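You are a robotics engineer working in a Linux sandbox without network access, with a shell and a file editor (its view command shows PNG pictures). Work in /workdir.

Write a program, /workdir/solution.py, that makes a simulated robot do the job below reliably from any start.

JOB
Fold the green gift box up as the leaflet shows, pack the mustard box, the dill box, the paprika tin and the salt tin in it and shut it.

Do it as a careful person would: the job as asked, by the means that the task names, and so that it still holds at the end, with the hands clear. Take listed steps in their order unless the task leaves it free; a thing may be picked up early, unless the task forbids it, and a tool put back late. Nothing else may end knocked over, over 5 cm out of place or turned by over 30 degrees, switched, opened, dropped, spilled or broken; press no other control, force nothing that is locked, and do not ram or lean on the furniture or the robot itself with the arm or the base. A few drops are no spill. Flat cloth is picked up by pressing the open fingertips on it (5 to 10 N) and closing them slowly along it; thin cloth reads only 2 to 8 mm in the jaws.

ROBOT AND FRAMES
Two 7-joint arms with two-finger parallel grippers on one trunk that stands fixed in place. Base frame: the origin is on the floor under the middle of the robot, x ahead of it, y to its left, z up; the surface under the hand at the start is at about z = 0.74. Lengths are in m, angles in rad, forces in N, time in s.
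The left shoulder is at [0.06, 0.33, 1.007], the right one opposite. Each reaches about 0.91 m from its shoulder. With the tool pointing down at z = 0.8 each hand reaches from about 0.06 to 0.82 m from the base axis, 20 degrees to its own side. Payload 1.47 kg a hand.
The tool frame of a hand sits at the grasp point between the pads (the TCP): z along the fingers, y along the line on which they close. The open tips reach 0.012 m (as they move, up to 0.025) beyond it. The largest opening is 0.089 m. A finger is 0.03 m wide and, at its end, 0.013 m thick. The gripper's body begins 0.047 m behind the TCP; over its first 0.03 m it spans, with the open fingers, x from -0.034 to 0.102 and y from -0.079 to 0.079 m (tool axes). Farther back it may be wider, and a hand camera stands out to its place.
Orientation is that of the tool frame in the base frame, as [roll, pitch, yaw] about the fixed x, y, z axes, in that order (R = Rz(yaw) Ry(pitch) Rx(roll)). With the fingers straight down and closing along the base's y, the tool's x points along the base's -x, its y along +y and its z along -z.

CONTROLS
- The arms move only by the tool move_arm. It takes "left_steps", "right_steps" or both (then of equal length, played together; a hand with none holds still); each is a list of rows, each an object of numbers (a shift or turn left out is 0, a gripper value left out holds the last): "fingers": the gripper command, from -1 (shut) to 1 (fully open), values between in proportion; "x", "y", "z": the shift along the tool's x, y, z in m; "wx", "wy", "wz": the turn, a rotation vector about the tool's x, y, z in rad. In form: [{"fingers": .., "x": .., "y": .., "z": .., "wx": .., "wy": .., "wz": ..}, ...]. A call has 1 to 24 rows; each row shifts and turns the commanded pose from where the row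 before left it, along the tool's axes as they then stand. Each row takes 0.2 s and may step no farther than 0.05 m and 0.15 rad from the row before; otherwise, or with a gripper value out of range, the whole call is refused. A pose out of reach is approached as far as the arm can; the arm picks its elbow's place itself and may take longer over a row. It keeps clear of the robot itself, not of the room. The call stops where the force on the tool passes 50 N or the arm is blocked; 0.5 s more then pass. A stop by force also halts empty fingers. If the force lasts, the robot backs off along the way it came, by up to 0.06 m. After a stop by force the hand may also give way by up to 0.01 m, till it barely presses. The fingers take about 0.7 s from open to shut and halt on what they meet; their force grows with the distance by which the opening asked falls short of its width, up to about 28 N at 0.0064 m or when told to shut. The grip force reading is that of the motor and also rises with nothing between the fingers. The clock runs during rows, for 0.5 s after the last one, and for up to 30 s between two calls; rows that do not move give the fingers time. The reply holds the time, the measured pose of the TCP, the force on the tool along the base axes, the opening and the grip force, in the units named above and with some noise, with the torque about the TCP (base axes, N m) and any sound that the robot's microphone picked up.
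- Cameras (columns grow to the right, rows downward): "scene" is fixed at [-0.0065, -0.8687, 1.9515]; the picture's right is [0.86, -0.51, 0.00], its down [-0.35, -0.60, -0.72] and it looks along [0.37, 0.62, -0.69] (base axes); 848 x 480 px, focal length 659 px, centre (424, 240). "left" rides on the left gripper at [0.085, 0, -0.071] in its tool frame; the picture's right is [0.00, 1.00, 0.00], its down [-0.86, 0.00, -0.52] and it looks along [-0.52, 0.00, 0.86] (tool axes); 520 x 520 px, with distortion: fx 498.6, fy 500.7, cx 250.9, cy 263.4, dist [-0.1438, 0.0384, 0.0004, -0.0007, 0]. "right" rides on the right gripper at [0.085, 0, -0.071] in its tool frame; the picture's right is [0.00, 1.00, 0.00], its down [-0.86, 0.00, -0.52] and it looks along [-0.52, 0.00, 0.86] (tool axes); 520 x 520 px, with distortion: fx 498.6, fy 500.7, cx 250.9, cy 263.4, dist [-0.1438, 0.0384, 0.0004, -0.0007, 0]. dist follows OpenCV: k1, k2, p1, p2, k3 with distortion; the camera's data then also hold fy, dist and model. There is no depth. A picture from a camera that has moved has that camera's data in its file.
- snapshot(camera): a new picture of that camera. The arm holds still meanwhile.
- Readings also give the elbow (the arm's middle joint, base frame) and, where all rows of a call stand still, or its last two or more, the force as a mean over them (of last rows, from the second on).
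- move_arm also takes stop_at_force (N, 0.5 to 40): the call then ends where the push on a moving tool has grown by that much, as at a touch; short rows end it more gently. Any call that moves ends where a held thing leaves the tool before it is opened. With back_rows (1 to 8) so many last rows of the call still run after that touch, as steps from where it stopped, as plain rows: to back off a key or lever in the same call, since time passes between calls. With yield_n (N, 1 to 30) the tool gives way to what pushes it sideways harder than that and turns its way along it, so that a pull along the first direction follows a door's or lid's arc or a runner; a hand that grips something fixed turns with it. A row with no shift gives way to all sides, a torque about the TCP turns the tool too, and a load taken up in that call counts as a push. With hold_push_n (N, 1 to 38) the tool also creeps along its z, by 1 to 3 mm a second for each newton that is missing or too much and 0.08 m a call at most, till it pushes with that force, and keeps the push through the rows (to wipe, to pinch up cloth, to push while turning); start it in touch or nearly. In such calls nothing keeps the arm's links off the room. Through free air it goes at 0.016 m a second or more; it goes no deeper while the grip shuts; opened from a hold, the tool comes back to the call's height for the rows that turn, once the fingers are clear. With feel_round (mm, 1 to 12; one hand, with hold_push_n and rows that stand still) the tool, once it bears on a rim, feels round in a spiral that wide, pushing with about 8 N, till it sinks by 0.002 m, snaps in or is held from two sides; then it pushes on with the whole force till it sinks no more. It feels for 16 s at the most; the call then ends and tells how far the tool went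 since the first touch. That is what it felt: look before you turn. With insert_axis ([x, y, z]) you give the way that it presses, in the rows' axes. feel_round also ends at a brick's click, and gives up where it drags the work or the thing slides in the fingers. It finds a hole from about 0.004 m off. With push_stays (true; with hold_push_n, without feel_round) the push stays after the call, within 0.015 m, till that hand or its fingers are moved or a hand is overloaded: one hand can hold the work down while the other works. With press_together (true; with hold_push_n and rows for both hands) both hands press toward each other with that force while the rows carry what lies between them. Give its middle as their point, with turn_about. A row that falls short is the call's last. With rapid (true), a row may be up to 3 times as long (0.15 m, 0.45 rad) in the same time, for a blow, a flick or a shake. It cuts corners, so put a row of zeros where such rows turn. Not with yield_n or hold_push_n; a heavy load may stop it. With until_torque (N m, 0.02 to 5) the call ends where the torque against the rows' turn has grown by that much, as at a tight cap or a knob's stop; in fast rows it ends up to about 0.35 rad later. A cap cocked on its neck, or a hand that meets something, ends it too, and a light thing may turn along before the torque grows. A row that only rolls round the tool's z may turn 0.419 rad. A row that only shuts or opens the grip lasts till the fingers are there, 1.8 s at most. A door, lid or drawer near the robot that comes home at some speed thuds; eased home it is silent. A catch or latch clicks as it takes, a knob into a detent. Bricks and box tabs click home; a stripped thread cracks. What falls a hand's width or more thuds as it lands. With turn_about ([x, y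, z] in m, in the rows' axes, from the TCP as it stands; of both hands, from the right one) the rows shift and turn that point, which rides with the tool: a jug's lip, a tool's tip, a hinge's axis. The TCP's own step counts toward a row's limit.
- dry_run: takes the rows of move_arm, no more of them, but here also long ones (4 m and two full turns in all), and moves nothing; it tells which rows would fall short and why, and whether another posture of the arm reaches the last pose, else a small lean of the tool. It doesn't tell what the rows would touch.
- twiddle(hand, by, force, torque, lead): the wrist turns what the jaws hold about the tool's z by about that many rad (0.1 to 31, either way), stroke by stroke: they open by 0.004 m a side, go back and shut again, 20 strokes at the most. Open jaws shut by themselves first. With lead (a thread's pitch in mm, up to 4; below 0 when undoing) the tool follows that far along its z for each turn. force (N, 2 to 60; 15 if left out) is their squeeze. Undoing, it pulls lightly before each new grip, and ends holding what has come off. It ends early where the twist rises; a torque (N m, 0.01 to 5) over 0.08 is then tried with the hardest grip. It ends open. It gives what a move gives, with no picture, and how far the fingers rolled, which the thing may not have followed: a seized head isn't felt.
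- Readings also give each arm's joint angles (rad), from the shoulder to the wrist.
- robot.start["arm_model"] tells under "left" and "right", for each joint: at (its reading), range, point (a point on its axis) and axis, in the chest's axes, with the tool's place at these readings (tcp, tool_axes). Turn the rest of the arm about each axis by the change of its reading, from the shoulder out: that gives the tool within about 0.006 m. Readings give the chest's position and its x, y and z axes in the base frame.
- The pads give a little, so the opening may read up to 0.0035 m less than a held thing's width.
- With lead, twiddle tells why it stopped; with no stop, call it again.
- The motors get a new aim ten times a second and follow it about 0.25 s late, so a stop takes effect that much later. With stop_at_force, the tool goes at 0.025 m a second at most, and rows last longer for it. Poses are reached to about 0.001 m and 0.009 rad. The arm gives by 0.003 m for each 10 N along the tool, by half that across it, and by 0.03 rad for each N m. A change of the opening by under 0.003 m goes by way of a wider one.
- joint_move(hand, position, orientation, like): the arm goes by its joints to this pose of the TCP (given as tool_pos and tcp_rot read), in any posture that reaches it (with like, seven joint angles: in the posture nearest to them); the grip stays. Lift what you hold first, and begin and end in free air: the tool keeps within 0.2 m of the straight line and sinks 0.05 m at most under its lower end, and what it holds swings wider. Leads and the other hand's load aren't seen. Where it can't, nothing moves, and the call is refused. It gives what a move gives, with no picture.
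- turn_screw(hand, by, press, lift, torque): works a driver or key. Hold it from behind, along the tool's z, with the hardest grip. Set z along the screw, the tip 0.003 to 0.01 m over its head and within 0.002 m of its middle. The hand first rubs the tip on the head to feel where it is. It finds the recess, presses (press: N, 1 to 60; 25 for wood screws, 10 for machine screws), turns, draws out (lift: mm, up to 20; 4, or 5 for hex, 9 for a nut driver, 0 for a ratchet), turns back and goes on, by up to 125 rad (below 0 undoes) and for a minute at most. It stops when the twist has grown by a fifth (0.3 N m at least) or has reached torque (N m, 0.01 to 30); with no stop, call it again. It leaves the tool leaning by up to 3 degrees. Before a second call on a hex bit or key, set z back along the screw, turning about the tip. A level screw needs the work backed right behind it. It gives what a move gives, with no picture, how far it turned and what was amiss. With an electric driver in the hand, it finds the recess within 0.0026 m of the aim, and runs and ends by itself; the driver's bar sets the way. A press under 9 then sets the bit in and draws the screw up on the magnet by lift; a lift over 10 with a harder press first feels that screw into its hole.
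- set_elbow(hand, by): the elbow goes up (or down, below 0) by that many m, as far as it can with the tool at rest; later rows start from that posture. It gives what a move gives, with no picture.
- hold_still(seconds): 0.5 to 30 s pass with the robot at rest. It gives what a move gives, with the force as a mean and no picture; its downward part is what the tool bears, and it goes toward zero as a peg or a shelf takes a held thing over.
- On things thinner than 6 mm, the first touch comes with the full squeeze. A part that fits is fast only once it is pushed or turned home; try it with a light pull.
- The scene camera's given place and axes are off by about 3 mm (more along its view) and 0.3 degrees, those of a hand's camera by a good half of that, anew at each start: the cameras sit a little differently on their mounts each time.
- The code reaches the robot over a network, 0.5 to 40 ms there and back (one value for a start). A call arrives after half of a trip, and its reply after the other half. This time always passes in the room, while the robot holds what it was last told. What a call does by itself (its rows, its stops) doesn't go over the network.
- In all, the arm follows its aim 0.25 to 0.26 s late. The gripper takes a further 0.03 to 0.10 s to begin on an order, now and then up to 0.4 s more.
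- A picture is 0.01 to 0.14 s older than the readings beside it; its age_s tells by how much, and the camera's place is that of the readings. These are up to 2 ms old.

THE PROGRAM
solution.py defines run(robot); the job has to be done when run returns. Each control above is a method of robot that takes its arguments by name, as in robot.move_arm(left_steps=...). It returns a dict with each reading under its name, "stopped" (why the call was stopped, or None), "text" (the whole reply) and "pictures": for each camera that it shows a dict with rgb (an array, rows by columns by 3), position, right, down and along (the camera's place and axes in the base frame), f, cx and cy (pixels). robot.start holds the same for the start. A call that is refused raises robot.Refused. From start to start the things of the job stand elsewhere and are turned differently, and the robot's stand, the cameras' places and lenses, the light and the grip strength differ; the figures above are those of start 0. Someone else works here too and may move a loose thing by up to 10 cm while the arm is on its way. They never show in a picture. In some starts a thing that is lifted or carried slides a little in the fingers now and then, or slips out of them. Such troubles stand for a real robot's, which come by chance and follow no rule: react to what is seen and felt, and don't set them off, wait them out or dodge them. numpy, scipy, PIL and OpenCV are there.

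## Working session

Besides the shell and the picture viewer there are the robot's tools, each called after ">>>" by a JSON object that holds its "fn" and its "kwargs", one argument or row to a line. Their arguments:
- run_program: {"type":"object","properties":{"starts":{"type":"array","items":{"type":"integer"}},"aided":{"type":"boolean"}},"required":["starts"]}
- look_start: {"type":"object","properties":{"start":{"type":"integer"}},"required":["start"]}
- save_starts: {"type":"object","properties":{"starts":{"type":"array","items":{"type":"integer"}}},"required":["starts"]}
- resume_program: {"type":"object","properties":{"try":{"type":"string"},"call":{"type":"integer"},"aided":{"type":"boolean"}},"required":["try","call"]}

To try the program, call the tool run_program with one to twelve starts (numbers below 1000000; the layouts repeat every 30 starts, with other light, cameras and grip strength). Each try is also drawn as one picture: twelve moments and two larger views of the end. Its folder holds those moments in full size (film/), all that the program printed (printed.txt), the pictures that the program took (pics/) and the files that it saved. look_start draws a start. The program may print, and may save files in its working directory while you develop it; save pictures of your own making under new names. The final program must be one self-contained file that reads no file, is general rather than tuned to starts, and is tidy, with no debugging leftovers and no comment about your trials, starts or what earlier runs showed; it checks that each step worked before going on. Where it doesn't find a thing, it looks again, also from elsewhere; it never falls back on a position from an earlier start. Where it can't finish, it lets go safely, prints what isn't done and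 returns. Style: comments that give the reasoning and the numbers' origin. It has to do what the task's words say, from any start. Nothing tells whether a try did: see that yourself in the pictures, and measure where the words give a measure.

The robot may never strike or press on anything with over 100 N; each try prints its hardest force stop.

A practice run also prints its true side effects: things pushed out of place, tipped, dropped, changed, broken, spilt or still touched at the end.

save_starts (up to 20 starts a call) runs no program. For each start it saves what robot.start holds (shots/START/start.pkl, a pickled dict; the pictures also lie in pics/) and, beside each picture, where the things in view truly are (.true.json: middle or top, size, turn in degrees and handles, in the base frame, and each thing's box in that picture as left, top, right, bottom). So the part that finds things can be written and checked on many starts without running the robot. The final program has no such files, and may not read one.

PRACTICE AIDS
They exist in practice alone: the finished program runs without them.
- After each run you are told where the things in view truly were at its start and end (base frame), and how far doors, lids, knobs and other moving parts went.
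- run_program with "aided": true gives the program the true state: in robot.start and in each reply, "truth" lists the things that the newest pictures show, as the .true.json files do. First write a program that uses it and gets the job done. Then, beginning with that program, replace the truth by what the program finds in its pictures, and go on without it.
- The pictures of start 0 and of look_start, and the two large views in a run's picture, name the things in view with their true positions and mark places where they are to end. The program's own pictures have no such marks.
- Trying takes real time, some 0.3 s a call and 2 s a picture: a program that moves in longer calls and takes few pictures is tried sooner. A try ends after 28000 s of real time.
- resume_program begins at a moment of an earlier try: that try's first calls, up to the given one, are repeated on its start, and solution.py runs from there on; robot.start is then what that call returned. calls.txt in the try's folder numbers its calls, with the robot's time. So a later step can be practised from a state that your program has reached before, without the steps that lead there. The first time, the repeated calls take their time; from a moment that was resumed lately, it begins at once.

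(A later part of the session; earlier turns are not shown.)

```bash
cd /workdir; cat src/a_geometry.py; cat src/b_arms.py
```

```text
import itertools
import math
import re
from collections import namedtuple

import cv2
import numpy as np
from scipy.optimize import least_squares
from scipy.spatial.transform import Rotation

# ---------------------------------------------------------------------------
# Geometry. Lengths are in mm and angles in degrees; only the class Arms talks
# to the robot in m and rad.
# ---------------------------------------------------------------------------

UP = np.array([0.0, 0.0, 1.0])
OTHER = {"left": "right", "right": "left"}

# A pose of the TCP, and the opening that goes with it (None: as it is).
Pose = namedtuple("Pose", "p R opening", defaults=[None])


class Failed(Exception):
    """A step could not be done."""


def sin(a):
    return math.sin(math.radians(a))


def cos(a):
    return math.cos(math.radians(a))


def wrap(a):
    return (a + 180) % 360 - 180


def vec(*v):
    return np.array(v, float)


def unit(v):
    return np.asarray(v, float) / np.linalg.norm(v)


def turn(axis, angle):
    return cv2.Rodrigues(unit(axis) * math.radians(angle))[0]


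def turn_between(R0, R1):
    """The rotation vector (rad, in the axes of R0) that leads from R0 to R1."""
    return Rotation.from_matrix(R0.T @ R1).as_rotvec()


def between_poses(a, b, share):
    return Pose(a.p + share * (b.p - a.p), a.R @ cv2.Rodrigues(share * turn_between(a.R, b.R))[0])


def axes(z, x):
    """Tool axes with the fingers along z and the camera as near to x as can be."""
    z = unit(z)
    x = unit(np.asarray(x, float) - z * np.dot(x, z))
    return np.column_stack([x, np.cross(z, x), z])


def leaning(towards, angle):
    """The fingers' direction when the wrist leans from upright towards a level direction."""
    return -unit([towards[0], towards[1], 0]) * sin(angle) - UP * cos(angle)


def tip_length(opening):
    """How far the tips stand beyond the TCP. They ride on 55 mm links: 12 mm open, 24.5 mm shut."""
    return math.sqrt(55 ** 2 - (opening / 2 - 9) ** 2) - 29.76


def shifted(pose, by):
    return pose._replace(p=pose.p + by)


def swung(pose, spot, axis, angle):
    """The pose turned about a spot that is given in its own axes."""
    arm, R = pose.R @ spot, turn(axis, angle)
    return pose._replace(p=pose.p + arm - R @ arm, R=R @ pose.R)


def backed(pose, by):
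    """The pose drawn back along its own fingers."""
    return shifted(pose, -by * pose.R[:, 2])


# ---------------------------------------------------------------------------
# The blank, measured in rectified pictures. Box axes: u to the right, v towards
# the lid, w up, from the middle of the floor's underside.
# ---------------------------------------------------------------------------

CARD = 3.0                          # thickness; the creases lie half way up
HALF_U, HALF_V = 98.0, 56.5         # creases round the floor
WALL = 61.0                         # height of front and back wall
EAR_U = 95.0                        # creases of the ears
SIDE, STRIP, INNER = 61.5, 6.8, 59.2    # outer wall, wall top, inner wall
LID, TUCK = 110.0, 54.5
WING_U = 87.5                       # creases of the lid's wings
FLAP_U = HALF_U + SIDE + STRIP + INNER      # end of a flat side flap
TUCK_V = HALF_V + WALL + LID + TUCK         # end of the flat tuck flap

# A panel hangs on its parent by a crease; `out` is the way it points while flat.
Panel = namedtuple("Panel", "parent crease out outline")


def blank_panels():
    def mirrored(half):
        return half + [(-u, v) for u, v in reversed(half)]

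    top_v, lid_v = HALF_V + WALL, HALF_V + WALL + LID
    notch = [(11 * cos(a), 11 * sin(a) - top_v) for a in (0, 30, 60, 80)]
    panels = {
        "floor": Panel(None, None, None, mirrored([(HALF_U, -HALF_V), (HALF_U, HALF_V)])),
        "front": Panel("floor", (0, -HALF_V), (0, -1), mirrored([(EAR_U, -HALF_V), (EAR_U, -top_v)] + notch)),
        "back": Panel("floor", (0, HALF_V), (0, 1), mirrored([(EAR_U, HALF_V), (EAR_U, top_v)])),
        "lid": Panel("back", (0, top_v), (0, 1), mirrored([(WING_U, top_v), (WING_U, lid_v)])),
        "tuck": Panel("lid", (0, lid_v), (0, 1),
                      mirrored([(82.5, lid_v), (82.5, 262), (80, 272), (72.5, 279.5), (62.5, TUCK_V)])),
    }
    ear = [(EAR_U, 59.5), (143.5, 59.5), (147.5, 63.5), (147.5, 100), (123, 114.5), (EAR_U, 114.5)]
    wing = [(WING_U, 121), (100, 124), (120, 140), (139.5, 168), (139.5, 203), (WING_U, 221)]
    for s in (-1, 1):
        for wall, f in (("front", -1), ("back", 1)):
            panels[wall + " ear", s] = Panel(wall, (s * EAR_U, 0), (s, 0), [(s * u, f * v) for u, v in ear])
        panels["wing", s] = Panel("lid", (s * WING_U, 0), (s, 0), [(s * u, v) for u, v in wing])
        parent, u = "floor", HALF_U
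        for name, width, half in (("outer", SIDE, 57.5), ("strip", STRIP, 53.5), ("inner", INNER, 50.5)):
            outline = [(s * u, -half), (s * (u + width), -half), (s * (u + width), half), (s * u, half)]
            panels[name, s] = Panel(parent, (s * u, 0), (s, 0), outline)
            parent, u = (name, s), u + width
    return panels


PANELS = blank_panels()


class Box:
    """Where the box lies and how far each crease is folded (0 is flat, inwards counts up)."""

    def __init__(self, x, y, yaw, table, folds=None):
        self.x, self.y, self.yaw, self.table = x, y, yaw, table
        self.folds = dict(folds or {})
        self.origin = vec(x, y, table)
        self.R = turn(UP, yaw)

    def at(self, x, y, yaw):
        return Box(x, y, yaw, self.table, self.folds)

    def folded(self, folds):
        return Box(self.x, self.y, self.yaw, self.table, {**self.folds, **folds})

    def to_base(self, points):
        return np.asarray(points, float) @ self.R.T + self.origin

    def from_base(self, points):
        return (np.asarray(points, float) - self.origin) @ self.R

    def frames(self):
        """For each panel (R, t), which take its points on the flat blank to the base frame."""
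        frames = {"floor": (self.R, self.origin)}
        for name, panel in PANELS.items():
            if panel.parent:
                R, t = frames[panel.parent]
                crease = vec(*panel.crease, CARD / 2)
                fold = turn((panel.out[1], -panel.out[0], 0), self.folds.get(name, 0.0))
                frames[name] = (R @ fold, t + R @ (crease - fold @ crease))
        return frames

    def pose(self, point, z, x, opening, spot=(0, 0)):
        """The pose that puts a spot of the fingertips (tool x, y) on a point; all in box axes."""
        R = self.R @ axes(z, x)
        return Pose(self.to_base(point) - R @ vec(*spot, tip_length(opening)), R, opening)


# ---------------------------------------------------------------------------
# The arms: their reach, the room they take, and their moves.
# ---------------------------------------------------------------------------

class Chain:
    """The kinematics of one arm, from the model that the robot gives."""

    def __init__(self, model, chest, chest_axes):
        A = np.array(chest_axes, float).T
        self.zero = np.array(model["at"])
        self.limits = np.array(model["range"])
        self.points = 1000 * (np.array(model["point"]) @ A.T + chest)
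        self.axes = np.array([unit(A @ a) for a in model["axis"]])
        self.tcp = 1000 * (A @ model["tcp"] + chest)
        self.R = Rotation.from_matrix(A @ np.array(model["tool_axes"]).T).as_matrix()
        self.shoulder = self.points[0]

    def forward(self, q):
        """The TCP's pose, and each joint's place and axis."""
        R, t = np.eye(3), np.zeros(3)
        points, joint_axes = np.zeros((7, 3)), np.zeros((7, 3))
        for i in range(7):
            points[i], joint_axes[i] = R @ self.points[i] + t, R @ self.axes[i]
            Ri = cv2.Rodrigues(self.axes[i] * (q[i] - self.zero[i]))[0]
            R, t = R @ Ri, t + R @ (self.points[i] - Ri @ self.points[i])
        return Pose(R @ self.tcp + t, R @ self.R), points, joint_axes

    def near(self, pose, q):
        """Joint angles for the pose, found from q, with the elbow up; None if there are none."""
        q = np.array(q, float)
        for i in range(50):
            now, points, joint_axes = self.forward(q)
            miss = np.r_[(pose.p - now.p) / 1000, 0.3 * now.R @ turn_between(now.R, pose.R)]
            J = np.vstack([np.cross(joint_axes, now.p - points).T / 1000, 0.3 * joint_axes.T])
            inverse = J.T @ np.linalg.inv(J @ J.T + 1e-4 * np.eye(6))
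            step = inverse @ miss
            if i < 35:      # the spare freedom goes to untwisting the upper arm, which lifts the elbow
                step -= 0.5 * q[2] * (np.eye(7) - inverse @ J)[:, 2]
            size = np.abs(step).max()
            if size < 2e-3:
                break
            q = np.clip(q + step * min(1, 0.4 / size), self.limits[:, 0] + 0.1, self.limits[:, 1] - 0.1)
        return q if np.linalg.norm(miss) < 1e-3 else None

    def strain(self, q):
        """Low for an easy posture: elbow up and bent, wrist away from its stops."""
        return (2 * abs(q[2]) + 0.3 * abs(q[4]) + 0.1 * abs(q[6]) + 3 * max(0, abs(q[6]) - 2.4)
                + 3 * max(0, 0.95 - q[3]) + 2 * max(0, 0.3 - q[5]))

    def solve(self, pose):
        """The easiest posture for the pose, or None."""
        d = pose.p - 250 * pose.R[:, 2] - self.shoulder
        if np.linalg.norm(d) > 740:     # upper arm 293, forearm 351, wrist offset 76
            return None
        swing = math.atan2(d[1], d[0]) * self.axes[0][2]
        found = [self.near(pose, [swing, 0.2, 0, 1.8, 0, 1.2, roll]) for roll in (-1.6, 1.6)]
        return min((q for q in found if q is not None), key=self.strain, default=None)

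    def follow(self, poses):
        """Postures along a path, or None if some part of it is out of reach."""
        postures = [self.solve(poses[0])]
        for pose in poses[1:]:
            if postures[-1] is not None:
                postures.append(self.near(pose, postures[-1]))
        return None if postures[-1] is None else postures

    def balls(self, q, opening):
        """Balls (x, y, z, radius) that fill out the hand, the wrist and the forearm."""
        pose, points, _ = self.forward(q)
        h, t = opening / 2, tip_length(opening)
        hand = [(0, 0, -160, 48), (0, 0, -220, 52), (-40, 0, -98, 27), (88, 0, -85, 22), (60, 0, -105, 15)]
        for s in (-1, 1):
            hand += [(0, s * (h + 4), t - 12, 14), (0, s * (h + 8), t - 34, 16), (0, s * (h + 19), t - 54, 16),
                     (0, s * 68, -54, 14), (0, s * 64, -78, 18), (0, s * 24, -72, 27), (0, s * 16, -112, 38)]
        hand = np.array(hand, float)
        hand[:, :3] = hand[:, :3] @ pose.R.T + pose.p
        forearm = [[*(points[5] + k * (points[3] - points[5])), 55] for k in np.linspace(0, 1, 5)]
        return np.vstack([hand, forearm])


# A block is something to keep clear of: its middle, its axes and its half sizes.
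Block = namedtuple("Block", "middle R half")


def card_blocks(box):
    blocks = []
    for name, (R, t) in box.frames().items():
        outline = np.array(PANELS[name].outline)
        low, high = np.r_[outline.min(0), 0], np.r_[outline.max(0), CARD]
        blocks.append(Block(R @ (low + high) / 2 + t, R, (high - low) / 2))
    return blocks


def gap_to_blocks(balls, blocks):
    middles, Rs, halves = (np.array(part) for part in zip(*blocks))
    local = np.einsum("bnj,bjk->bnk", balls[None, :, :3] - middles[:, None], Rs)
    outside = np.maximum(np.abs(local) - halves[:, None], 0)
    return (np.linalg.norm(outside, axis=2) - balls[:, 3]).min()


def gap_between(balls, others):
    apart = np.linalg.norm(balls[:, None, :3] - others[None, :, :3], axis=2)
    return (apart - balls[:, 3:] - others[:, 3]).min()


class Arms:
    """Turns paths of poses into the robot's rows and keeps track of where the arms are aimed."""

    def __init__(self, robot):
        self.robot = robot
        self.reading = start = robot.start
        self.chains = {hand: Chain(start["arm_model"][hand], start["chest position"], start["chest axes"])
                       for hand in OTHER}
        self.aim = {hand: self.pose(hand) for hand in OTHER}
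        self.unsure = set()     # hands whose aim the robot has moved by itself

    def pose(self, hand):
        R = Rotation.from_euler("xyz", self.reading[hand + "_tcp_rot"]).as_matrix()
        return Pose(1000 * np.array(self.reading[hand + "_tool_pos"]), R)

    def opening(self, hand):
        return 1000 * self.reading[hand + "_opening"]

    def tip(self, hand):
        pose = self.pose(hand)
        return pose.p + pose.R[:, 2] * tip_length(self.opening(hand))

    def force(self, hand):
        return np.array(self.reading.get(hand + "_mean force", self.reading[hand + "_ft_force"]))

    def joints(self, hand):
        return np.array(self.reading[hand + "_joint angles"])

    def balls(self, hand):
        return self.chains[hand].balls(self.joints(hand), self.opening(hand))

    def steps(self, hand, path, speed):
        """The path cut into poses a row apart: `speed` mm and 0.14 rad at most (the robot allows 0.15)."""
        last, steps = self.aim[hand], []
        for pose in path:
            angle = np.linalg.norm(turn_between(last.R, pose.R))
            n = max(1, math.ceil(np.linalg.norm(pose.p - last.p) / speed), math.ceil(angle / 0.14))
            steps += [between_poses(last, pose, k / n)._replace(opening=pose.opening) for k in range(1, n + 1)]
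            last = pose
        return steps

    def send(self, hand, steps, **options):
        """One call of move_arm. Returns why it stopped, or None."""
        rows, last = [], self.aim[hand]
        for pose in steps:
            values = np.r_[last.R.T @ (pose.p - last.p) / 1000, turn_between(last.R, pose.R)]
            rows.append(dict(zip(("x", "y", "z", "wx", "wy", "wz"), values.tolist())))
            if pose.opening is not None:
                rows[-1]["fingers"] = float(np.clip(pose.opening / 44.5 - 1, -1, 1))
            last = pose
        self.reading = self.robot.move_arm(**{hand + "_steps": rows}, **options)
        stopped = self.reading["stopped"]
        # Rows count from the robot's own aim, which can't be read. A hand that bears no load shows
        # it to within its scatter of about 1 mm, so such readings are blended in.
        if stopped or hand in self.unsure:
            share = 1.0
        else:
            share = 0.4 if np.linalg.norm(self.force(hand)) < 1.5 else 0.0
        self.aim[hand] = between_poses(last, self.pose(hand), share)
        self.unsure.discard(hand)
        return stopped

    def move(self, hand, path, speed=45, holding=False):
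        """Follows the path. Card that both fingers touched counts as a held thing, and the robot
        halts when it leaves them; unless something is meant to be held, the move then goes on."""
        steps = self.steps(hand, path, speed)
        while steps:
            stopped = self.send(hand, steps[:24])
            if not stopped:
                steps = steps[24:]
            elif "held thing" in stopped and not holding:
                row = re.search(r"row (\d+)", stopped)
                steps = self.steps(hand, steps[min(int(row.group(1)) if row else 24, 24, len(steps)) - 1:], speed)
            else:
                raise Failed(f"the {hand} hand was {stopped}")

    def push(self, hand, path, direction, newtons, stay=False):
        """Follows a short path while pushing along a direction with a steady force."""
        aim = self.aim[hand]
        steps = self.steps(hand, path, 45)
        options = {"push_stays": True} if stay else {}
        stopped = self.send(hand, steps, hold_push_n=newtons, insert_axis=(aim.R.T @ direction).tolist(), **options)
        if not stopped:
            # While it pushes, the arm is soft: its aim lies 1 mm deeper for each newton.
            now = self.pose(hand)
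            self.aim[hand] = Pose(now.p + direction * max(0, -self.force(hand) @ direction), steps[-1].R)
            self.unsure.add(hand)
        return stopped

    def touch(self, hand, pose, newtons=2):
        """Creeps towards the pose; true if something was met on the way."""
        return bool(self.send(hand, self.steps(hand, [pose], 3)[:24], stop_at_force=newtons))

    def grip(self, hand, opening):
        """Sets the fingers and returns the opening at which they came to rest."""
        self.move(hand, [self.aim[hand]._replace(opening=opening)])
        return self.opening(hand)

    def wait(self, seconds):
        self.reading = self.robot.hold_still(seconds=seconds)

    def travel(self, hand, goal, blocks, posture=None):
        """Goes through free air to the pose, clear of the blocks and of the other arm.

        The way is planned in joint angles, so that the wrist unwinds the right way round and
        the elbow stays up; it is then sent as rows."""
        chain, others = self.chains[hand], self.balls(OTHER[hand])
        opening = max(self.opening(hand), goal.opening or 0)
        first, last = self.joints(hand), chain.solve(goal) if posture is None else posture
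        if last is None:
            raise Failed(f"the {hand} hand cannot reach {goal.p.round()}")

        def between(q0, q1):
            n = math.ceil(max(np.abs(q1 - q0).max() / 0.1, 1))
            return [q0 + (q1 - q0) * k / n for k in range(1, n + 1)]

        def gap(q):
            balls = chain.balls(q, opening)
            return min(gap_to_blocks(balls, blocks), gap_between(balls, others) - 15)

        def drawn_back(q):
            """The posture itself, and ones with the hand higher and nearer to the shoulder."""
            pose = chain.forward(q)[0]
            home = unit((chain.shoulder - pose.p) * [1, 1, 0])
            found = [chain.near(shifted(pose, UP * up + home * back), q)
                     for up, back in ((90, 20), (60, 120), (180, 60), (260, 140))]
            return [q] + [v for v in found if v is not None]

        def length(way):
            return sum(np.abs(b - a).max() for a, b in zip(way, way[1:]))

        # The ends may lie closer to the work than the 25 mm wanted on the way.
        wanted = min(25, gap(first) - 3, gap(last) - 3)
        ways = sorted(([first, a, b, last] for a in drawn_back(first) for b in drawn_back(last)), key=length)
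        for way in ways:
            postures = [q for a, b in zip(way, way[1:]) if a is not b for q in between(a, b)]
            if all(gap(q) >= wanted for q in postures):
                break
        else:
            raise Failed(f"no free way for the {hand} hand to {goal.p.round()}")
        path = [chain.forward(q)[0]._replace(opening=goal.opening) for q in postures[:-1]]
        self.move(hand, thinned(self.aim[hand], path + [goal]))


def thinned(start, path):
    """Leaves out poses of a dense path as long as each row stays within the robot's limits."""
    kept = [start]
    for pose, following in zip(path, path[1:]):
        if (np.linalg.norm(following.p - kept[-1].p) > 45
                or np.linalg.norm(turn_between(kept[-1].R, following.R)) > 0.14):
            kept.append(pose)
    return kept[1:] + path[-1:]
```

```bash
cd /workdir; cat src/d_steps.py; cat src/y_fixed.py src/z_dev.py; cat dev/x2.py dev/x4.py dev/mk.sh dev/lg.sh dev/fake.py
```

```text
# ---------------------------------------------------------------------------
# The steps of the job.
# ---------------------------------------------------------------------------

U, V = vec(1, 0, 0), vec(0, 1, 0)
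SET = 0.59          # a crease keeps this share of the angle that it is held at ...
DWELL = 6.0         # ... once it has been held for this many seconds
PAD = 7.5           # thickness of a fingertip
FACE = 15.0         # half the width of a finger


def on_arc(radius, angle, outside=0.0):
    """(away from the box, up) from a crease, for a point of its flap, `outside` mm off the middle layer."""
    return radius * cos(angle) + outside * sin(angle), CARD / 2 + radius * sin(angle) - outside * cos(angle)


def holder_pose(box, u, v, towards, lean, camera=1):
    """Shut fingers standing on the floor with their lowest edge at (u, v), the wrist leaning away."""
    towards = unit([*towards, 0])
    return box.pose((u, v, CARD), leaning(towards, lean), camera * towards, 0, (camera * FACE, 0))


class Flap:
    """Poses of fingers that work on a flap of the floor from outside, with their flat side."""

    def __init__(self, box, outwards, length, opening=0, along=0.0, camera=1):
        self.box, self.outwards, self.length, self.opening, self.camera = box, outwards, length, opening, camera
        self.crease = outwards * [HALF_U, HALF_V, 0] + along * np.cross(UP, outwards)
        self.inwards = box.R @ -outwards

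    def finger(self, out, w, lean=0):
        """The fingers' leading edge `out` mm from the crease and w mm above the table."""
        return self.box.pose(self.crease + out * self.outwards + w * UP, leaning(self.outwards, lean),
                             -self.camera * self.outwards, self.opening, (self.camera * FACE, 0))

    def on(self, radius, angle, lean=0):
        return self.finger(*on_arc(radius, angle, CARD / 2), lean)


def lid_grip(box, wall, lid, camera, opening, u=0):
    """The fingers over the tuck flap and on to the lid, for these slopes of back wall and lid."""
    out, w = on_arc(WALL, wall)
    along = vec(0, cos(lid), sin(lid))
    R = box.R @ axes(-along, camera * U)
    # The gripper's body begins 47 mm behind the TCP; it stays 4 mm off the tuck's edge.
    return Pose(box.to_base(vec(u, HALF_V + out, w) + along * (LID + TUCK - 43)), R, opening)


def wall_grip(box, camera, opening):
    return box.pose((0, -HALF_V, 30), -UP, camera * U, 0)._replace(opening=opening)


def ear_pose(box, side, end, u, inside, opening):
    """The hand comes from the side, its fingers astride the plane of the front (end -1) or back wall
    (end 1); the inner finger's pad is `inside` mm within that plane."""
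    v = end * (HALF_V - inside + opening / 2)
    return box.pose((side * u, v, 22), leaning(side * U, 62), UP, opening)


def roll_pose(box, side, u, w, lean, opening):
    """The fingers astride a side wall, with the edge of the inner finger's pad at (u, w)."""
    across = side * U * cos(lean) - UP * sin(lean)
    return box.pose(vec(side * u, -22, w) + across * opening / 2, leaning(side * U, lean), V, opening)


def carried(box, places, pose_at):
    """The path of a hand that slides the box through the places (x, y, yaw), and the box after it."""
    path = []
    for place in places:
        start = vec(box.x, box.y, box.yaw)
        n = math.ceil(max(abs(place[2] - start[2]) / 6, np.linalg.norm(place[:2] - start[:2]) / 20, 1))
        path += [pose_at(box.at(*(start + (place - start) * k / n))) for k in range(1, n + 1)]
        box = box.at(*place)
    return path, box


class Job:
    def __init__(self, robot):
        self.arms = Arms(robot)
        self.box = None
        self.room = []

    def blocks(self):
        return card_blocks(self.box) + self.room

    def fold(self, name, angle):
        self.box = self.box.folded({name: angle})

    def reach(self, hand, pose, back=50, posture=None):
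        """Travels to a place behind the pose and comes up to it along the fingers."""
        self.arms.travel(hand, backed(pose, back), self.blocks(), posture)
        self.arms.move(hand, [pose], 25)

    def withdraw(self, hand, by=70):
        self.arms.move(hand, [backed(self.arms.aim[hand], by)])

    def park(self, hand):
        side = 1 if hand == "left" else -1
        self.arms.travel(hand, Pose(vec(400, 400 * side, 1030), axes(-UP, U)), self.blocks())

    def hold_down(self, hand, pose, newtons):
        self.reach(hand, shifted(pose, 2 * UP))
        self.arms.push(hand, [self.arms.aim[hand]] * 12, -UP, newtons, stay=True)
        self.note("held", hand)

    def press_down_to(self, hand, goal, newtons):
        """The arm gives by up to 1 mm a newton: aims lower till the hand is at the goal's height."""
        arms = self.arms
        for _ in range(12):
            short = arms.pose(hand).p[2] - goal.p[2]
            if short < 2:
                break
            spare = newtons - arms.force(hand)[2]
            lower = shifted(arms.aim[hand], -UP * np.clip(0.5 * spare, 0, min(short, 4)))
            arms.move(hand, [lower] * 3)
            self.note("deeper", hand)

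    def find_edge(self, hand, flap, newtons, twist=0):
        """Sets the fingertips on the table beside the flap's 3 mm edge and pushes on that edge."""
        arms = self.arms
        above, below = (swung(flap.finger(flap.length + 8, w), np.zeros(3), UP, twist) for w in (5, -6))
        arms.move(hand, [above], 15)
        arms.touch(hand, below)
        self.note("table", hand)
        arms.push(hand, [arms.aim[hand]] * 7, flap.inwards, newtons)
        self.note("edge", hand)

    def lift_edge(self, hand, flap, angles, newtons):
        """Takes the edge along its arc by friction, pushing it towards the crease all the while."""
        arms = self.arms

        def spoke(a):
            return flap.length * (UP * sin(a) - flap.inwards * cos(a))

        for a0, a1 in zip(angles, angles[1:]):
            path = [shifted(arms.aim[hand], spoke(a) - spoke(a0)) for a in np.linspace(a0, a1, 5)[1:]]
            arms.push(hand, path, -unit(spoke((a0 + a1) / 2)), newtons)
            self.note("arc", hand)

    def get_under(self, hand, flap, newtons):
        """Gets the fingers under a flap that lies flat on the table.

        Friction lifts its edge, but a fingertip never gets lower on that edge than where it began.
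        So one finger lifts the edge while the other stays low and then takes it over."""
        arms, twist = self.arms, 5
        self.find_edge(hand, flap, newtons, twist)
        corner, tip = flap.opening / 2 + PAD, tip_length(flap.opening)
        first, second = vec(FACE, corner, tip), vec(FACE, -corner, tip - 13)
        tilt = math.degrees(math.asin(13 / (2 * corner)))

        def push(path, tag):
            arms.push(hand, path, flap.inwards, newtons)
            self.note(tag, hand)

        push([shifted(swung(arms.aim[hand], first, -flap.inwards, tilt * k / 4), 4 * k * UP) for k in range(1, 5)], "tilt")
        square = swung(arms.aim[hand], first, UP, -twist)
        twisted = swung(square, second, UP, -twist)
        push([square, twisted, twisted] + [swung(twisted, second, flap.inwards, tilt * k / 3) for k in range(1, 4)], "over")
        square = swung(arms.aim[hand], second, UP, twist)
        push([shifted(swung(square, second, np.cross(flap.inwards, UP), lean), lift * UP)
              for lift, lean in ((0, 0), (5, 8), (9, 16), (12, 24), (15, 32), (18, 40))], "lean")
        arms.move(hand, [flap.finger(flap.length - 18, 28, 48), flap.finger(flap.length - 30, 31, 55)], 6)
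        self.note("under", hand)

    def raise_front(self, worker, along, camera, holder, holding):
        arms = self.arms
        flap = Flap(self.box, -V, WALL, 0, along, camera)
        self.reach(worker, flap.finger(WALL + 6, 12))
        self.hold_down(holder, holding, 30)
        self.find_edge(worker, flap, 12)
        self.lift_edge(worker, flap, (0, 12, 28), 12)
        arms.move(worker, [flap.finger(WALL + 3, 24), flap.finger(WALL + 4, 2)], 10)
        arms.push(worker, [arms.aim[worker]] * 5, flap.inwards, 8)
        self.note("edge2", worker)
        self.lift_edge(worker, flap, (14, 30, 46), 8)
        arms.move(worker, [flap.finger(25, 36), flap.finger(0, 46)], 8)
        self.note("90", worker)
        arms.move(worker, [flap.on(50, a) for a in (105, 120, 135)], 8)
        self.note("135", worker)
        arms.move(worker, [flap.finger(-52, 38), flap.finger(-62, 28)], 6)
        self.press_down_to(worker, flap.finger(-62, FW), 22)
        arms.wait(DWELL)
        self.note("149", worker)
        arms.move(worker, [flap.finger(-62, 50), flap.finger(-56, 70), flap.finger(-30, 110)], 12)
        self.fold("front", 87)
        self.note("rest", worker)

    def carry(self, hand, camera, places):
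        arms = self.arms
        self.reach(hand, wall_grip(self.box, camera, 45), 60)
        self.note("grip %.1f" % arms.grip(hand, 0), hand)
        path, self.box = carried(self.box, places, lambda box: wall_grip(box, camera, 0))
        arms.move(hand, path, holding=True)
        arms.grip(hand, 45)
        self.withdraw(hand)
        self.note("carried", hand)

    def raise_back(self):
        arms, box = self.arms, self.box
        flap = Flap(box, V, TUCK_V - HALF_V, 46)
        self.reach("left", flap.finger(flap.length + 8, 12))
        self.hold_down("right", holder_pose(box, 0, -5, (0, -1), 25), 20)
        self.get_under("left", flap, 4)
        arms.move("left", [flap.on(195, a, 55) for a in range(15, 96, 10)], 25)
        self.note("top", "left")
        arms.move("left", [flap.on(200, a, 55) for a in (80, 65, 50, 38)] + [flap.on(260, 38, 55)], 35)
        self.fold("back", 43)
        self.note("rest", "left")
        self.withdraw("right", 100)
        self.park("right")

    def crease_back(self, camera, places):
        arms, box = self.arms, self.box
        slope = box.folds["back"]
        self.reach("left", lid_grip(box, slope, slope, camera, 70), 70)
        self.note("grip %.1f" % arms.grip("left", 0), "left")
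        arms.move("left", [lid_grip(box, a, a, camera, 0) for a in (65, 78, 90)], 20, holding=True)
        self.note("upright", "left")
        path, box = carried(box, places, lambda box: lid_grip(box, 90, 90, camera, 0))
        arms.move("left", path, holding=True)
        self.box = box
        self.note("carried", "left")
        def walk(way):
            arms.move("left", [shifted(lid_grip(box, wall, lid, camera, 0), box.R @ -V * ahead) for wall, lid, ahead in way], 15)
            self.note("walk", "left")

        walk(((102, 108, 12), (115, 122, 20), (125, 130, 24), (133, 128, 26)))
        walk(((141, 115, 26), (150, 102, 26), (158, 95, 26)))
        box = box.at(*box.to_base(-26 * V)[:2], box.yaw)
        self.press_down_to("left", shifted(lid_grip(box, BW, 95, camera, 0), -4 * UP), 32)
        arms.wait(DWELL)
        self.note("top", "left")
        walk(((148, 95, 0), (135, 95, 0), (120, 90, 0), (105, 82, 0), (94, 72, 0)))
        self.note("back", "left")
        arms.grip("left", 89)
        self.withdraw("left")
        self.box = box.folded({"back": 87, "lid": -28})
        self.note("rest", "left")

    def hold_floor(self, side):
        """Holds the box down from the half of the floor that is farther from this side."""
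        hand = "left" if side > 0 else "right"
        self.hold_down(hand, holder_pose(self.box, -50 * side, -12, (-side, -1), 20, -1), 28)

    def fold_ears(self, side):
        arms, hand = self.arms, "right" if side > 0 else "left"
        for end, wall in ((-1, "front"), (1, "back")):
            def pose(u, inside, opening=38):
                return ear_pose(self.box, side, end, u, inside, opening)

            if end < 0:
                self.reach(hand, pose(138, -56), 35)
            else:
                arms.move(hand, [backed(pose(138, -56), 35), pose(138, -56)], 30)
            arms.move(hand, [pose(138, 10), pose(128, 24), pose(112, 30)], 8)
            self.note("ear 75", hand)
            arms.move(hand, [pose(95, 30), pose(70, 28), pose(70, 23, 29), pose(70, 17.5, 19)], 8)
            arms.wait(2.5)
            self.note("ear 153", hand)
            arms.move(hand, [pose(112, 17.5, 19), backed(pose(138, 17.5, 19), 35)], 12)
            self.fold((wall + " ear", side), 85)
            self.note("ear rest", hand)

    def raise_side(self, side):
        arms, hand = self.arms, "right" if side > 0 else "left"
        flap = Flap(self.box, side * U, FLAP_U - HALF_U + 3, 46)
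        self.reach(hand, flap.finger(flap.length + 8, 12))
        self.get_under(hand, flap, 5)
        arms.move(hand, [flap.on(100, a, 55) for a in (25, 38, 50, 62, 74, 85, 94)], 12)
        self.note("top", hand)
        arms.move(hand, [flap.on(100, a, 55) for a in (75, 55, 38)] + [flap.on(160, 38, 55)], 25)
        self.fold(("outer", side), 50)
        self.note("rest", hand)

    def roll_side(self, side):
        arms, hand = self.arms, "right" if side > 0 else "left"

        def pose(u, w, lean=20, opening=56):
            return roll_pose(self.box, side, u, w, lean, opening)

        self.reach(hand, pose(215, 78), 60)
        arms.move(hand, [pose(160, 85), pose(108, 88), pose(75, 92), pose(58, 78), pose(53, 64)], 10)
        self.note("over", hand)
        way = [(53.5, 57, 17, 53), (54.5, 50, 14, 49), (57, 44, 10, 45), (61.5, 38, 7, 41), (66, 33, 3, 36), (72, 29, 0, 30),
               (77, 26, -2, 26), (82, 24, -4, 22), (86, 23, -5, 18), (90, 22, -6, 14)]
        poses = [pose(*place) for place in way + way[-1:]]
        # The fingers answer a row sooner than the arm does.
        poses = [p._replace(opening=q.opening) for p, q in zip(poses, poses[:1] + poses)]
        arms.move(hand, poses[:6], 15)
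        self.note("down", hand); self.snap(hand)
        arms.move(hand, poses[6:], 15)
        self.note("in", hand); self.snap(hand)
        arms.grip(hand, 10)
        self.note("pinch 10", hand)
        arms.grip(hand, 0)
        self.note("pinch", hand); self.snap(hand)
        arms.grip(hand, 50)
        self.withdraw(hand, 100)
        self.box = self.box.folded({("outer", side): 90, ("strip", side): 90, ("inner", side): 90})
        self.note("rolled", hand); self.snap(hand)

FIXED = {'arm_model': {'left': {'at': [0.69482, -0.24417, -0.24295, 2.07485, -0.06039, 1.30463, -2.66634], 'range': [[-3.05433, 3.05433], [-2.02458, 2.05949], [-3.05433, 3.05433], [-0.05236, 3.15905], [-3.05433, 3.05433], [-1.65806, 3.10669], [-3.05433, 3.05433]], 'point': [[0.06, 0.33, 0.0], [0.06, 0.33, 0.0], [0.0056, 0.3753, 0.2843], [0.0517, 0.3534, 0.2966], [0.3658, 0.1972, 0.2811], [0.3658, 0.1972, 0.2811], [0.4334, 0.1624, 0.1841]], 'axis': [[0.0, 0.0, -1.0], [0.6403, 0.7681, 0.0], [0.1857, -0.1548, -0.9703], [0.4422, 0.895, -0.0581], [-0.858, 0.4411, 0.2632], [0.4572, 0.8894, 0.0001], [0.0001, -0.0001, 1.0]], 'slides': [False, False, False, False, False, False, False], 'tcp': [0.4334, 0.1624, 0.0343], 'tool_axes': [[-1.0, -0.0004, 0.0001], [-0.0004, 1.0, 0.0001], [-0.0001, 0.0001, -1.0]]}, 'right': {'at': [1.39557, -0.60493, -0.784, 2.05722, -0.41347, 1.54217, -2.42095], 'range': [[-3.05433, 3.05433], [-2.02458, 2.05949], [-3.05433, 3.05433], [-0.05236, 3.15905], [-3.05433, 3.05433], [-1.65806, 3.10669], [-3.05433, 3.05433]], 'point': [[0.06, -0.33, 0.0], [0.06, -0.33, 0.0], [0.0309, -0.4941, 0.241], [0.0728, -0.4704, 0.2622], [0.352, -0.2665, 0.3233], [0.352, -0.2665, 0.3233], [0.4091, -0.2163, 0.2263]], 'axis': [[0.0, 0.0, 1.0], [-0.9847, 0.1744, 0.0], [-0.0992, -0.5599, 0.8226], [-0.5959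, 0.6955, 0.4016], [0.7509, 0.6598, -0.0286], [-0.6601, 0.7512, -0.0001], [0.0001, 0.0, -1.0]], 'slides': [False, False, False, False, False, False, False], 'tcp': [0.4091, -0.2163, 0.0765], 'tool_axes': [[-1.0, -0.0004, -0.0001], [-0.0004, 1.0, 0.0], [0.0001, 0.0, -1.0]]}}, 'chest position': [-0.0, -0.0, 1.0071], 'chest axes': [[1.0, 0.0004, 0.0], [-0.0004, 1.0, 0.0], [0.0, 0.0, 1.0]]}


import os, time
np.set_printoptions(precision=1, suppress=True, linewidth=170)
START = int(os.getcwd().split('start')[-1]) if 'start' in os.getcwd() else -1
def log(*a):
    with open('log.txt', 'a') as f: print(*a, file=f)
NAMES = {'front wall': 'front', 'back wall': 'back', 'lid': 'lid', 'tuck flap': 'tuck'}
for s_, n_ in ((-1, 'left'), (1, 'right')):
    for a_, b_ in (('front ear', 'front ear'), ('back ear', 'back ear'), ('lid wing', 'wing'), ('outer wall', 'outer'), ('wall top', 'strip'), ('inner wall', 'inner')):
        NAMES[n_ + ' ' + a_] = (b_, s_)
class Spy:
    """passes calls on, collects truth"""
    def __init__(s, robot):
        s.r = robot; s.start = dict(robot.start); s.Refused = robot.Refused; s.truth = {}; s.n = 0
        for k, v in FIXED.items(): s.start.setdefault(k, v)
        s.take(robot.start)
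    def take(s, r):
        s.fresh = []
        for t in r.get('truth', []):
            n = t['name'].replace('green gift box ', ''); s.truth[n] = t; s.fresh.append(n)
        for line in r.get('text', '').split('\n'):
            if 'sound' in line or 'heard' in line: log('   SOUND', line[:150])
        return r
    def __getattr__(s, name):
        def f(**kw):
            s.n += 1
            return s.take(getattr(s.r, name)(**kw))
        return f
class Dev(Job):
    def __init__(s, robot):
        s.spy = Spy(robot); Job.__init__(s, s.spy)
        s.room = [Block(vec(750, 0, 700), np.eye(3), vec(400, 900, 40))]
    def true_box(s, folds=None):
        T = s.spy.truth; b = T['green gift box']
        f = dict(s.box.folds) if s.box else {}
        f.update(folds or {})
        for n in s.spy.fresh:
            if n in NAMES: f[NAMES[n]] = T[n]['now']
        s.box = Box(1000 * b['centre'][0], 1000 * b['centre'][1], b['yaw'], 740., f)
    def note(s, tag, h):
        a = s.arms; B = s.box; T = s.spy.truth; b = T.get('green gift box', {})
        pos = B.from_base(1000 * np.array(b['centre'])) if b else 0
        I = lambda v: ','.join('%.0f' % (x + 1e-9) for x in v).replace('-0,', '0,')
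        log('%d %s %s' % (s.spy.n, tag, h[0]), I(B.from_base(a.tip(h))), 'e', I((a.pose(h).p - a.aim[h].p) @ B.R), 'F', I(a.force(h) @ B.R), 'o%.0f' % a.opening(h), 'H%.0f' % a.force(OTHER[h])[2],
            'box', I([*pos[:2], wrap(b.get('yaw', 0) - B.yaw), b.get('tilt')]),
            s.changes())
    def changes(s):
        T = s.spy.truth; out = []; seen = s.__dict__.setdefault('seen', {})
        for n in T:
            if 'now' in T[n] and abs(T[n]['now'] - seen.get(n, 0)) >= 0.9:
                seen[n] = T[n]['now']; out.append('%s=%.0f' % (''.join(w[0] for w in n.split()), seen[n]))
        return ' '.join(out)
    def snap(s, c): return s.spy.snapshot(camera=c)['pictures'][c]
    def view(s, h, target, towards, lean=20, dist=260):
        """look at a box point with a hand camera"""
        B = s.box; d = B.R @ leaning(towards, lean)      # viewing direction
        for sg in (1, -1):
            x0 = B.R @ unit([*towards, 0]) * sg
            R = axes(d, x0) @ turn(V, 31.2)
            pose = Pose(B.to_base(target) - d * dist - R @ vec(85, 0, -71), R, 89)
            if s.arms.chains[h].solve(pose) is not None: break
        s.arms.travel(h, pose, s.blocks()); s.snap(h); s.note('view', h)
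def run(robot):
    j = Dev(robot)
    try: experiment(j)
    except Failed as e:
        log('FAILED', e)
    j.snap('scene')
FW, BW = (33, 159) if START == 16 else (34, 156)
def experiment(j):
    j.true_box()
    j.raise_front('right', 40, -1, 'left', holder_pose(j.box, -40, 35, (-0.5, 1), 25))
    j.withdraw('left', 100); j.park('left'); j.true_box()
    j.carry('right', 1, [vec(530, 120, 0)]); j.true_box()
    j.raise_back(); j.true_box()
    j.crease_back(1, [vec(550, 260, 0), vec(550, 260, -90)]); j.true_box()
    j.hold_floor(-1); j.true_box(); j.fold_ears(-1); j.withdraw('right', 100); j.park('right'); j.true_box()
    j.hold_floor(1); j.true_box(); j.fold_ears(1); j.true_box()
    j.raise_side(1); j.true_box(); j.roll_side(1)
def experiment(j):
    j.true_box({'front':87,'back':81,'lid':-28}); j.arms.unsure.add('right')
    j.fold_ears(-1); j.snap('left'); j.withdraw('right', 100); j.park('right'); j.true_box()
    j.hold_floor(1); j.fold_ears(1); j.snap('right')
    j.raise_side(1); j.snap('right'); j.roll_side(1)
#!/bin/bash
# mk.sh experiment.py : dev build
cd /workdir; cat src/[a-h]_*.py src/y_fixed.py src/z_dev.py $1 > solution.py; python -c "import ast;ast.parse(open('solution.py').read())"; date +%T
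#!/bin/bash
cd /workdir; n=$(ls runs | tail -1 | cut -c1-3); for d in runs/${n}_*; do echo $d; cut -c1-${1:-170} $d/log.txt; grep -A12 Traceback $d/printed.txt; done; date +%T
# kinematic stand-in for the robot: checks reach and row limits offline
import pickle, numpy as np, cv2, json, glob, os, sys
from scipy.spatial.transform import Rotation as Rot
class Fake:
    class Refused(Exception): pass
    def __init__(s, S, start):
        s.S=S; s.start=pickle.load(open(f'/workdir/shots/{start}/start.pkl','rb')); s.r={k:v for k,v in s.start.items() if k not in('pictures',)}
        T={}
        for f in glob.glob(f'/workdir/shots/{start}/pics/*.true.json'):
            d=json.load(open(f)); d=d if isinstance(d,list) else d.get('things',d)
            for t in d: T[t['name']]=t
        s.start['truth']=list(T.values()); s.T=T
        s.ch={h:S['Chain'](s.start['arm_model'][h],s.start['chest position'],s.start['chest axes']) for h in('left','right')}
        s.trace=[]; s.hook=None
    def move_arm(s,left_steps=None,right_steps=None,**kw):
        for h,rows in(('left',left_steps),('right',right_steps)):
            if not rows: continue
            assert len(rows)<=24
            p=np.array(s.r[h+'_tool_pos']);R=Rot.from_euler('xyz',s.r[h+'_tcp_rot']).as_matrix();q=np.array(s.r[h+'_joint angles'])
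            for r in rows:
                d=np.array([r.get(k,0) for k in'xyz']);w=np.array([r.get('w'+k,0) for k in'xyz'])
                assert np.linalg.norm(d)<=0.05 and np.linalg.norm(w)<=0.15,(d,w)
                p=p+R@d;R=R@cv2.Rodrigues(w)[0]
                q1=s.ch[h].near(s.S['Pose'](p*1000,R),q)
                if q1 is None: print('  UNREACHABLE',h,p.round(3),q.round(2))
                else:
                    if np.abs(q1-q).max()>1.15: print('  jump',h,p.round(3),(q1-q).round(2))
                    q=q1
                if 'fingers' in r: s.r[h+'_opening']=(r['fingers']+1)*0.0445
                s.r['t']+=0.2
                o='left' if h=='right' else 'right'
                g=s.S['gap_between'](s.ch[h].balls(q,s.r[h+'_opening']*1000),s.ch[o].balls(np.array(s.r[o+'_joint angles']),s.r[o+'_opening']*1000))
                if g<12: print('  HANDS',h,'t%.0f'%s.r['t'],p.round(3),'gap %.0f'%g)
                if abs(q[6])>2.85: print('  J7',h,'t%.0f'%s.r['t'],q.round(2))
                if s.hook: s.hook(h,p*1000,R,s.r[h+'_opening']*1000,q)
            s.r[h+'_tool_pos']=p;s.r[h+'_tcp_rot']=Rot.from_matrix(R).as_euler('xyz');s.r[h+'_joint angles']=q
            s.r[h+'_ft_force']=[0,0,0]
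        s.r['t']+=0.5
        return dict(s.r,stopped=None,text='')
    def hold_still(s,seconds): s.r['t']+=seconds; return dict(s.r,stopped=None,text='')
    def snapshot(s,camera): return dict(pictures={camera:None},text='')
if __name__=='__main__':
    S={}; exec(open('/workdir/solution.py').read(),S); S['log']=print if len(sys.argv)>2 else (lambda *a: print(*a) if a[0]=='FAILED' else 0)
    S['START']=int(sys.argv[1])
    def tb(s,folds=None):
        if s.box is None: b=s.spy.truth['green gift box']; s.box=S['Box'](1000*b['centre'][0],1000*b['centre'][1],b['yaw'],740.,folds)
    S['Dev'].true_box=tb
    f=Fake(S,int(sys.argv[1])); S['run'](f); print('t',f.r['t'])
```

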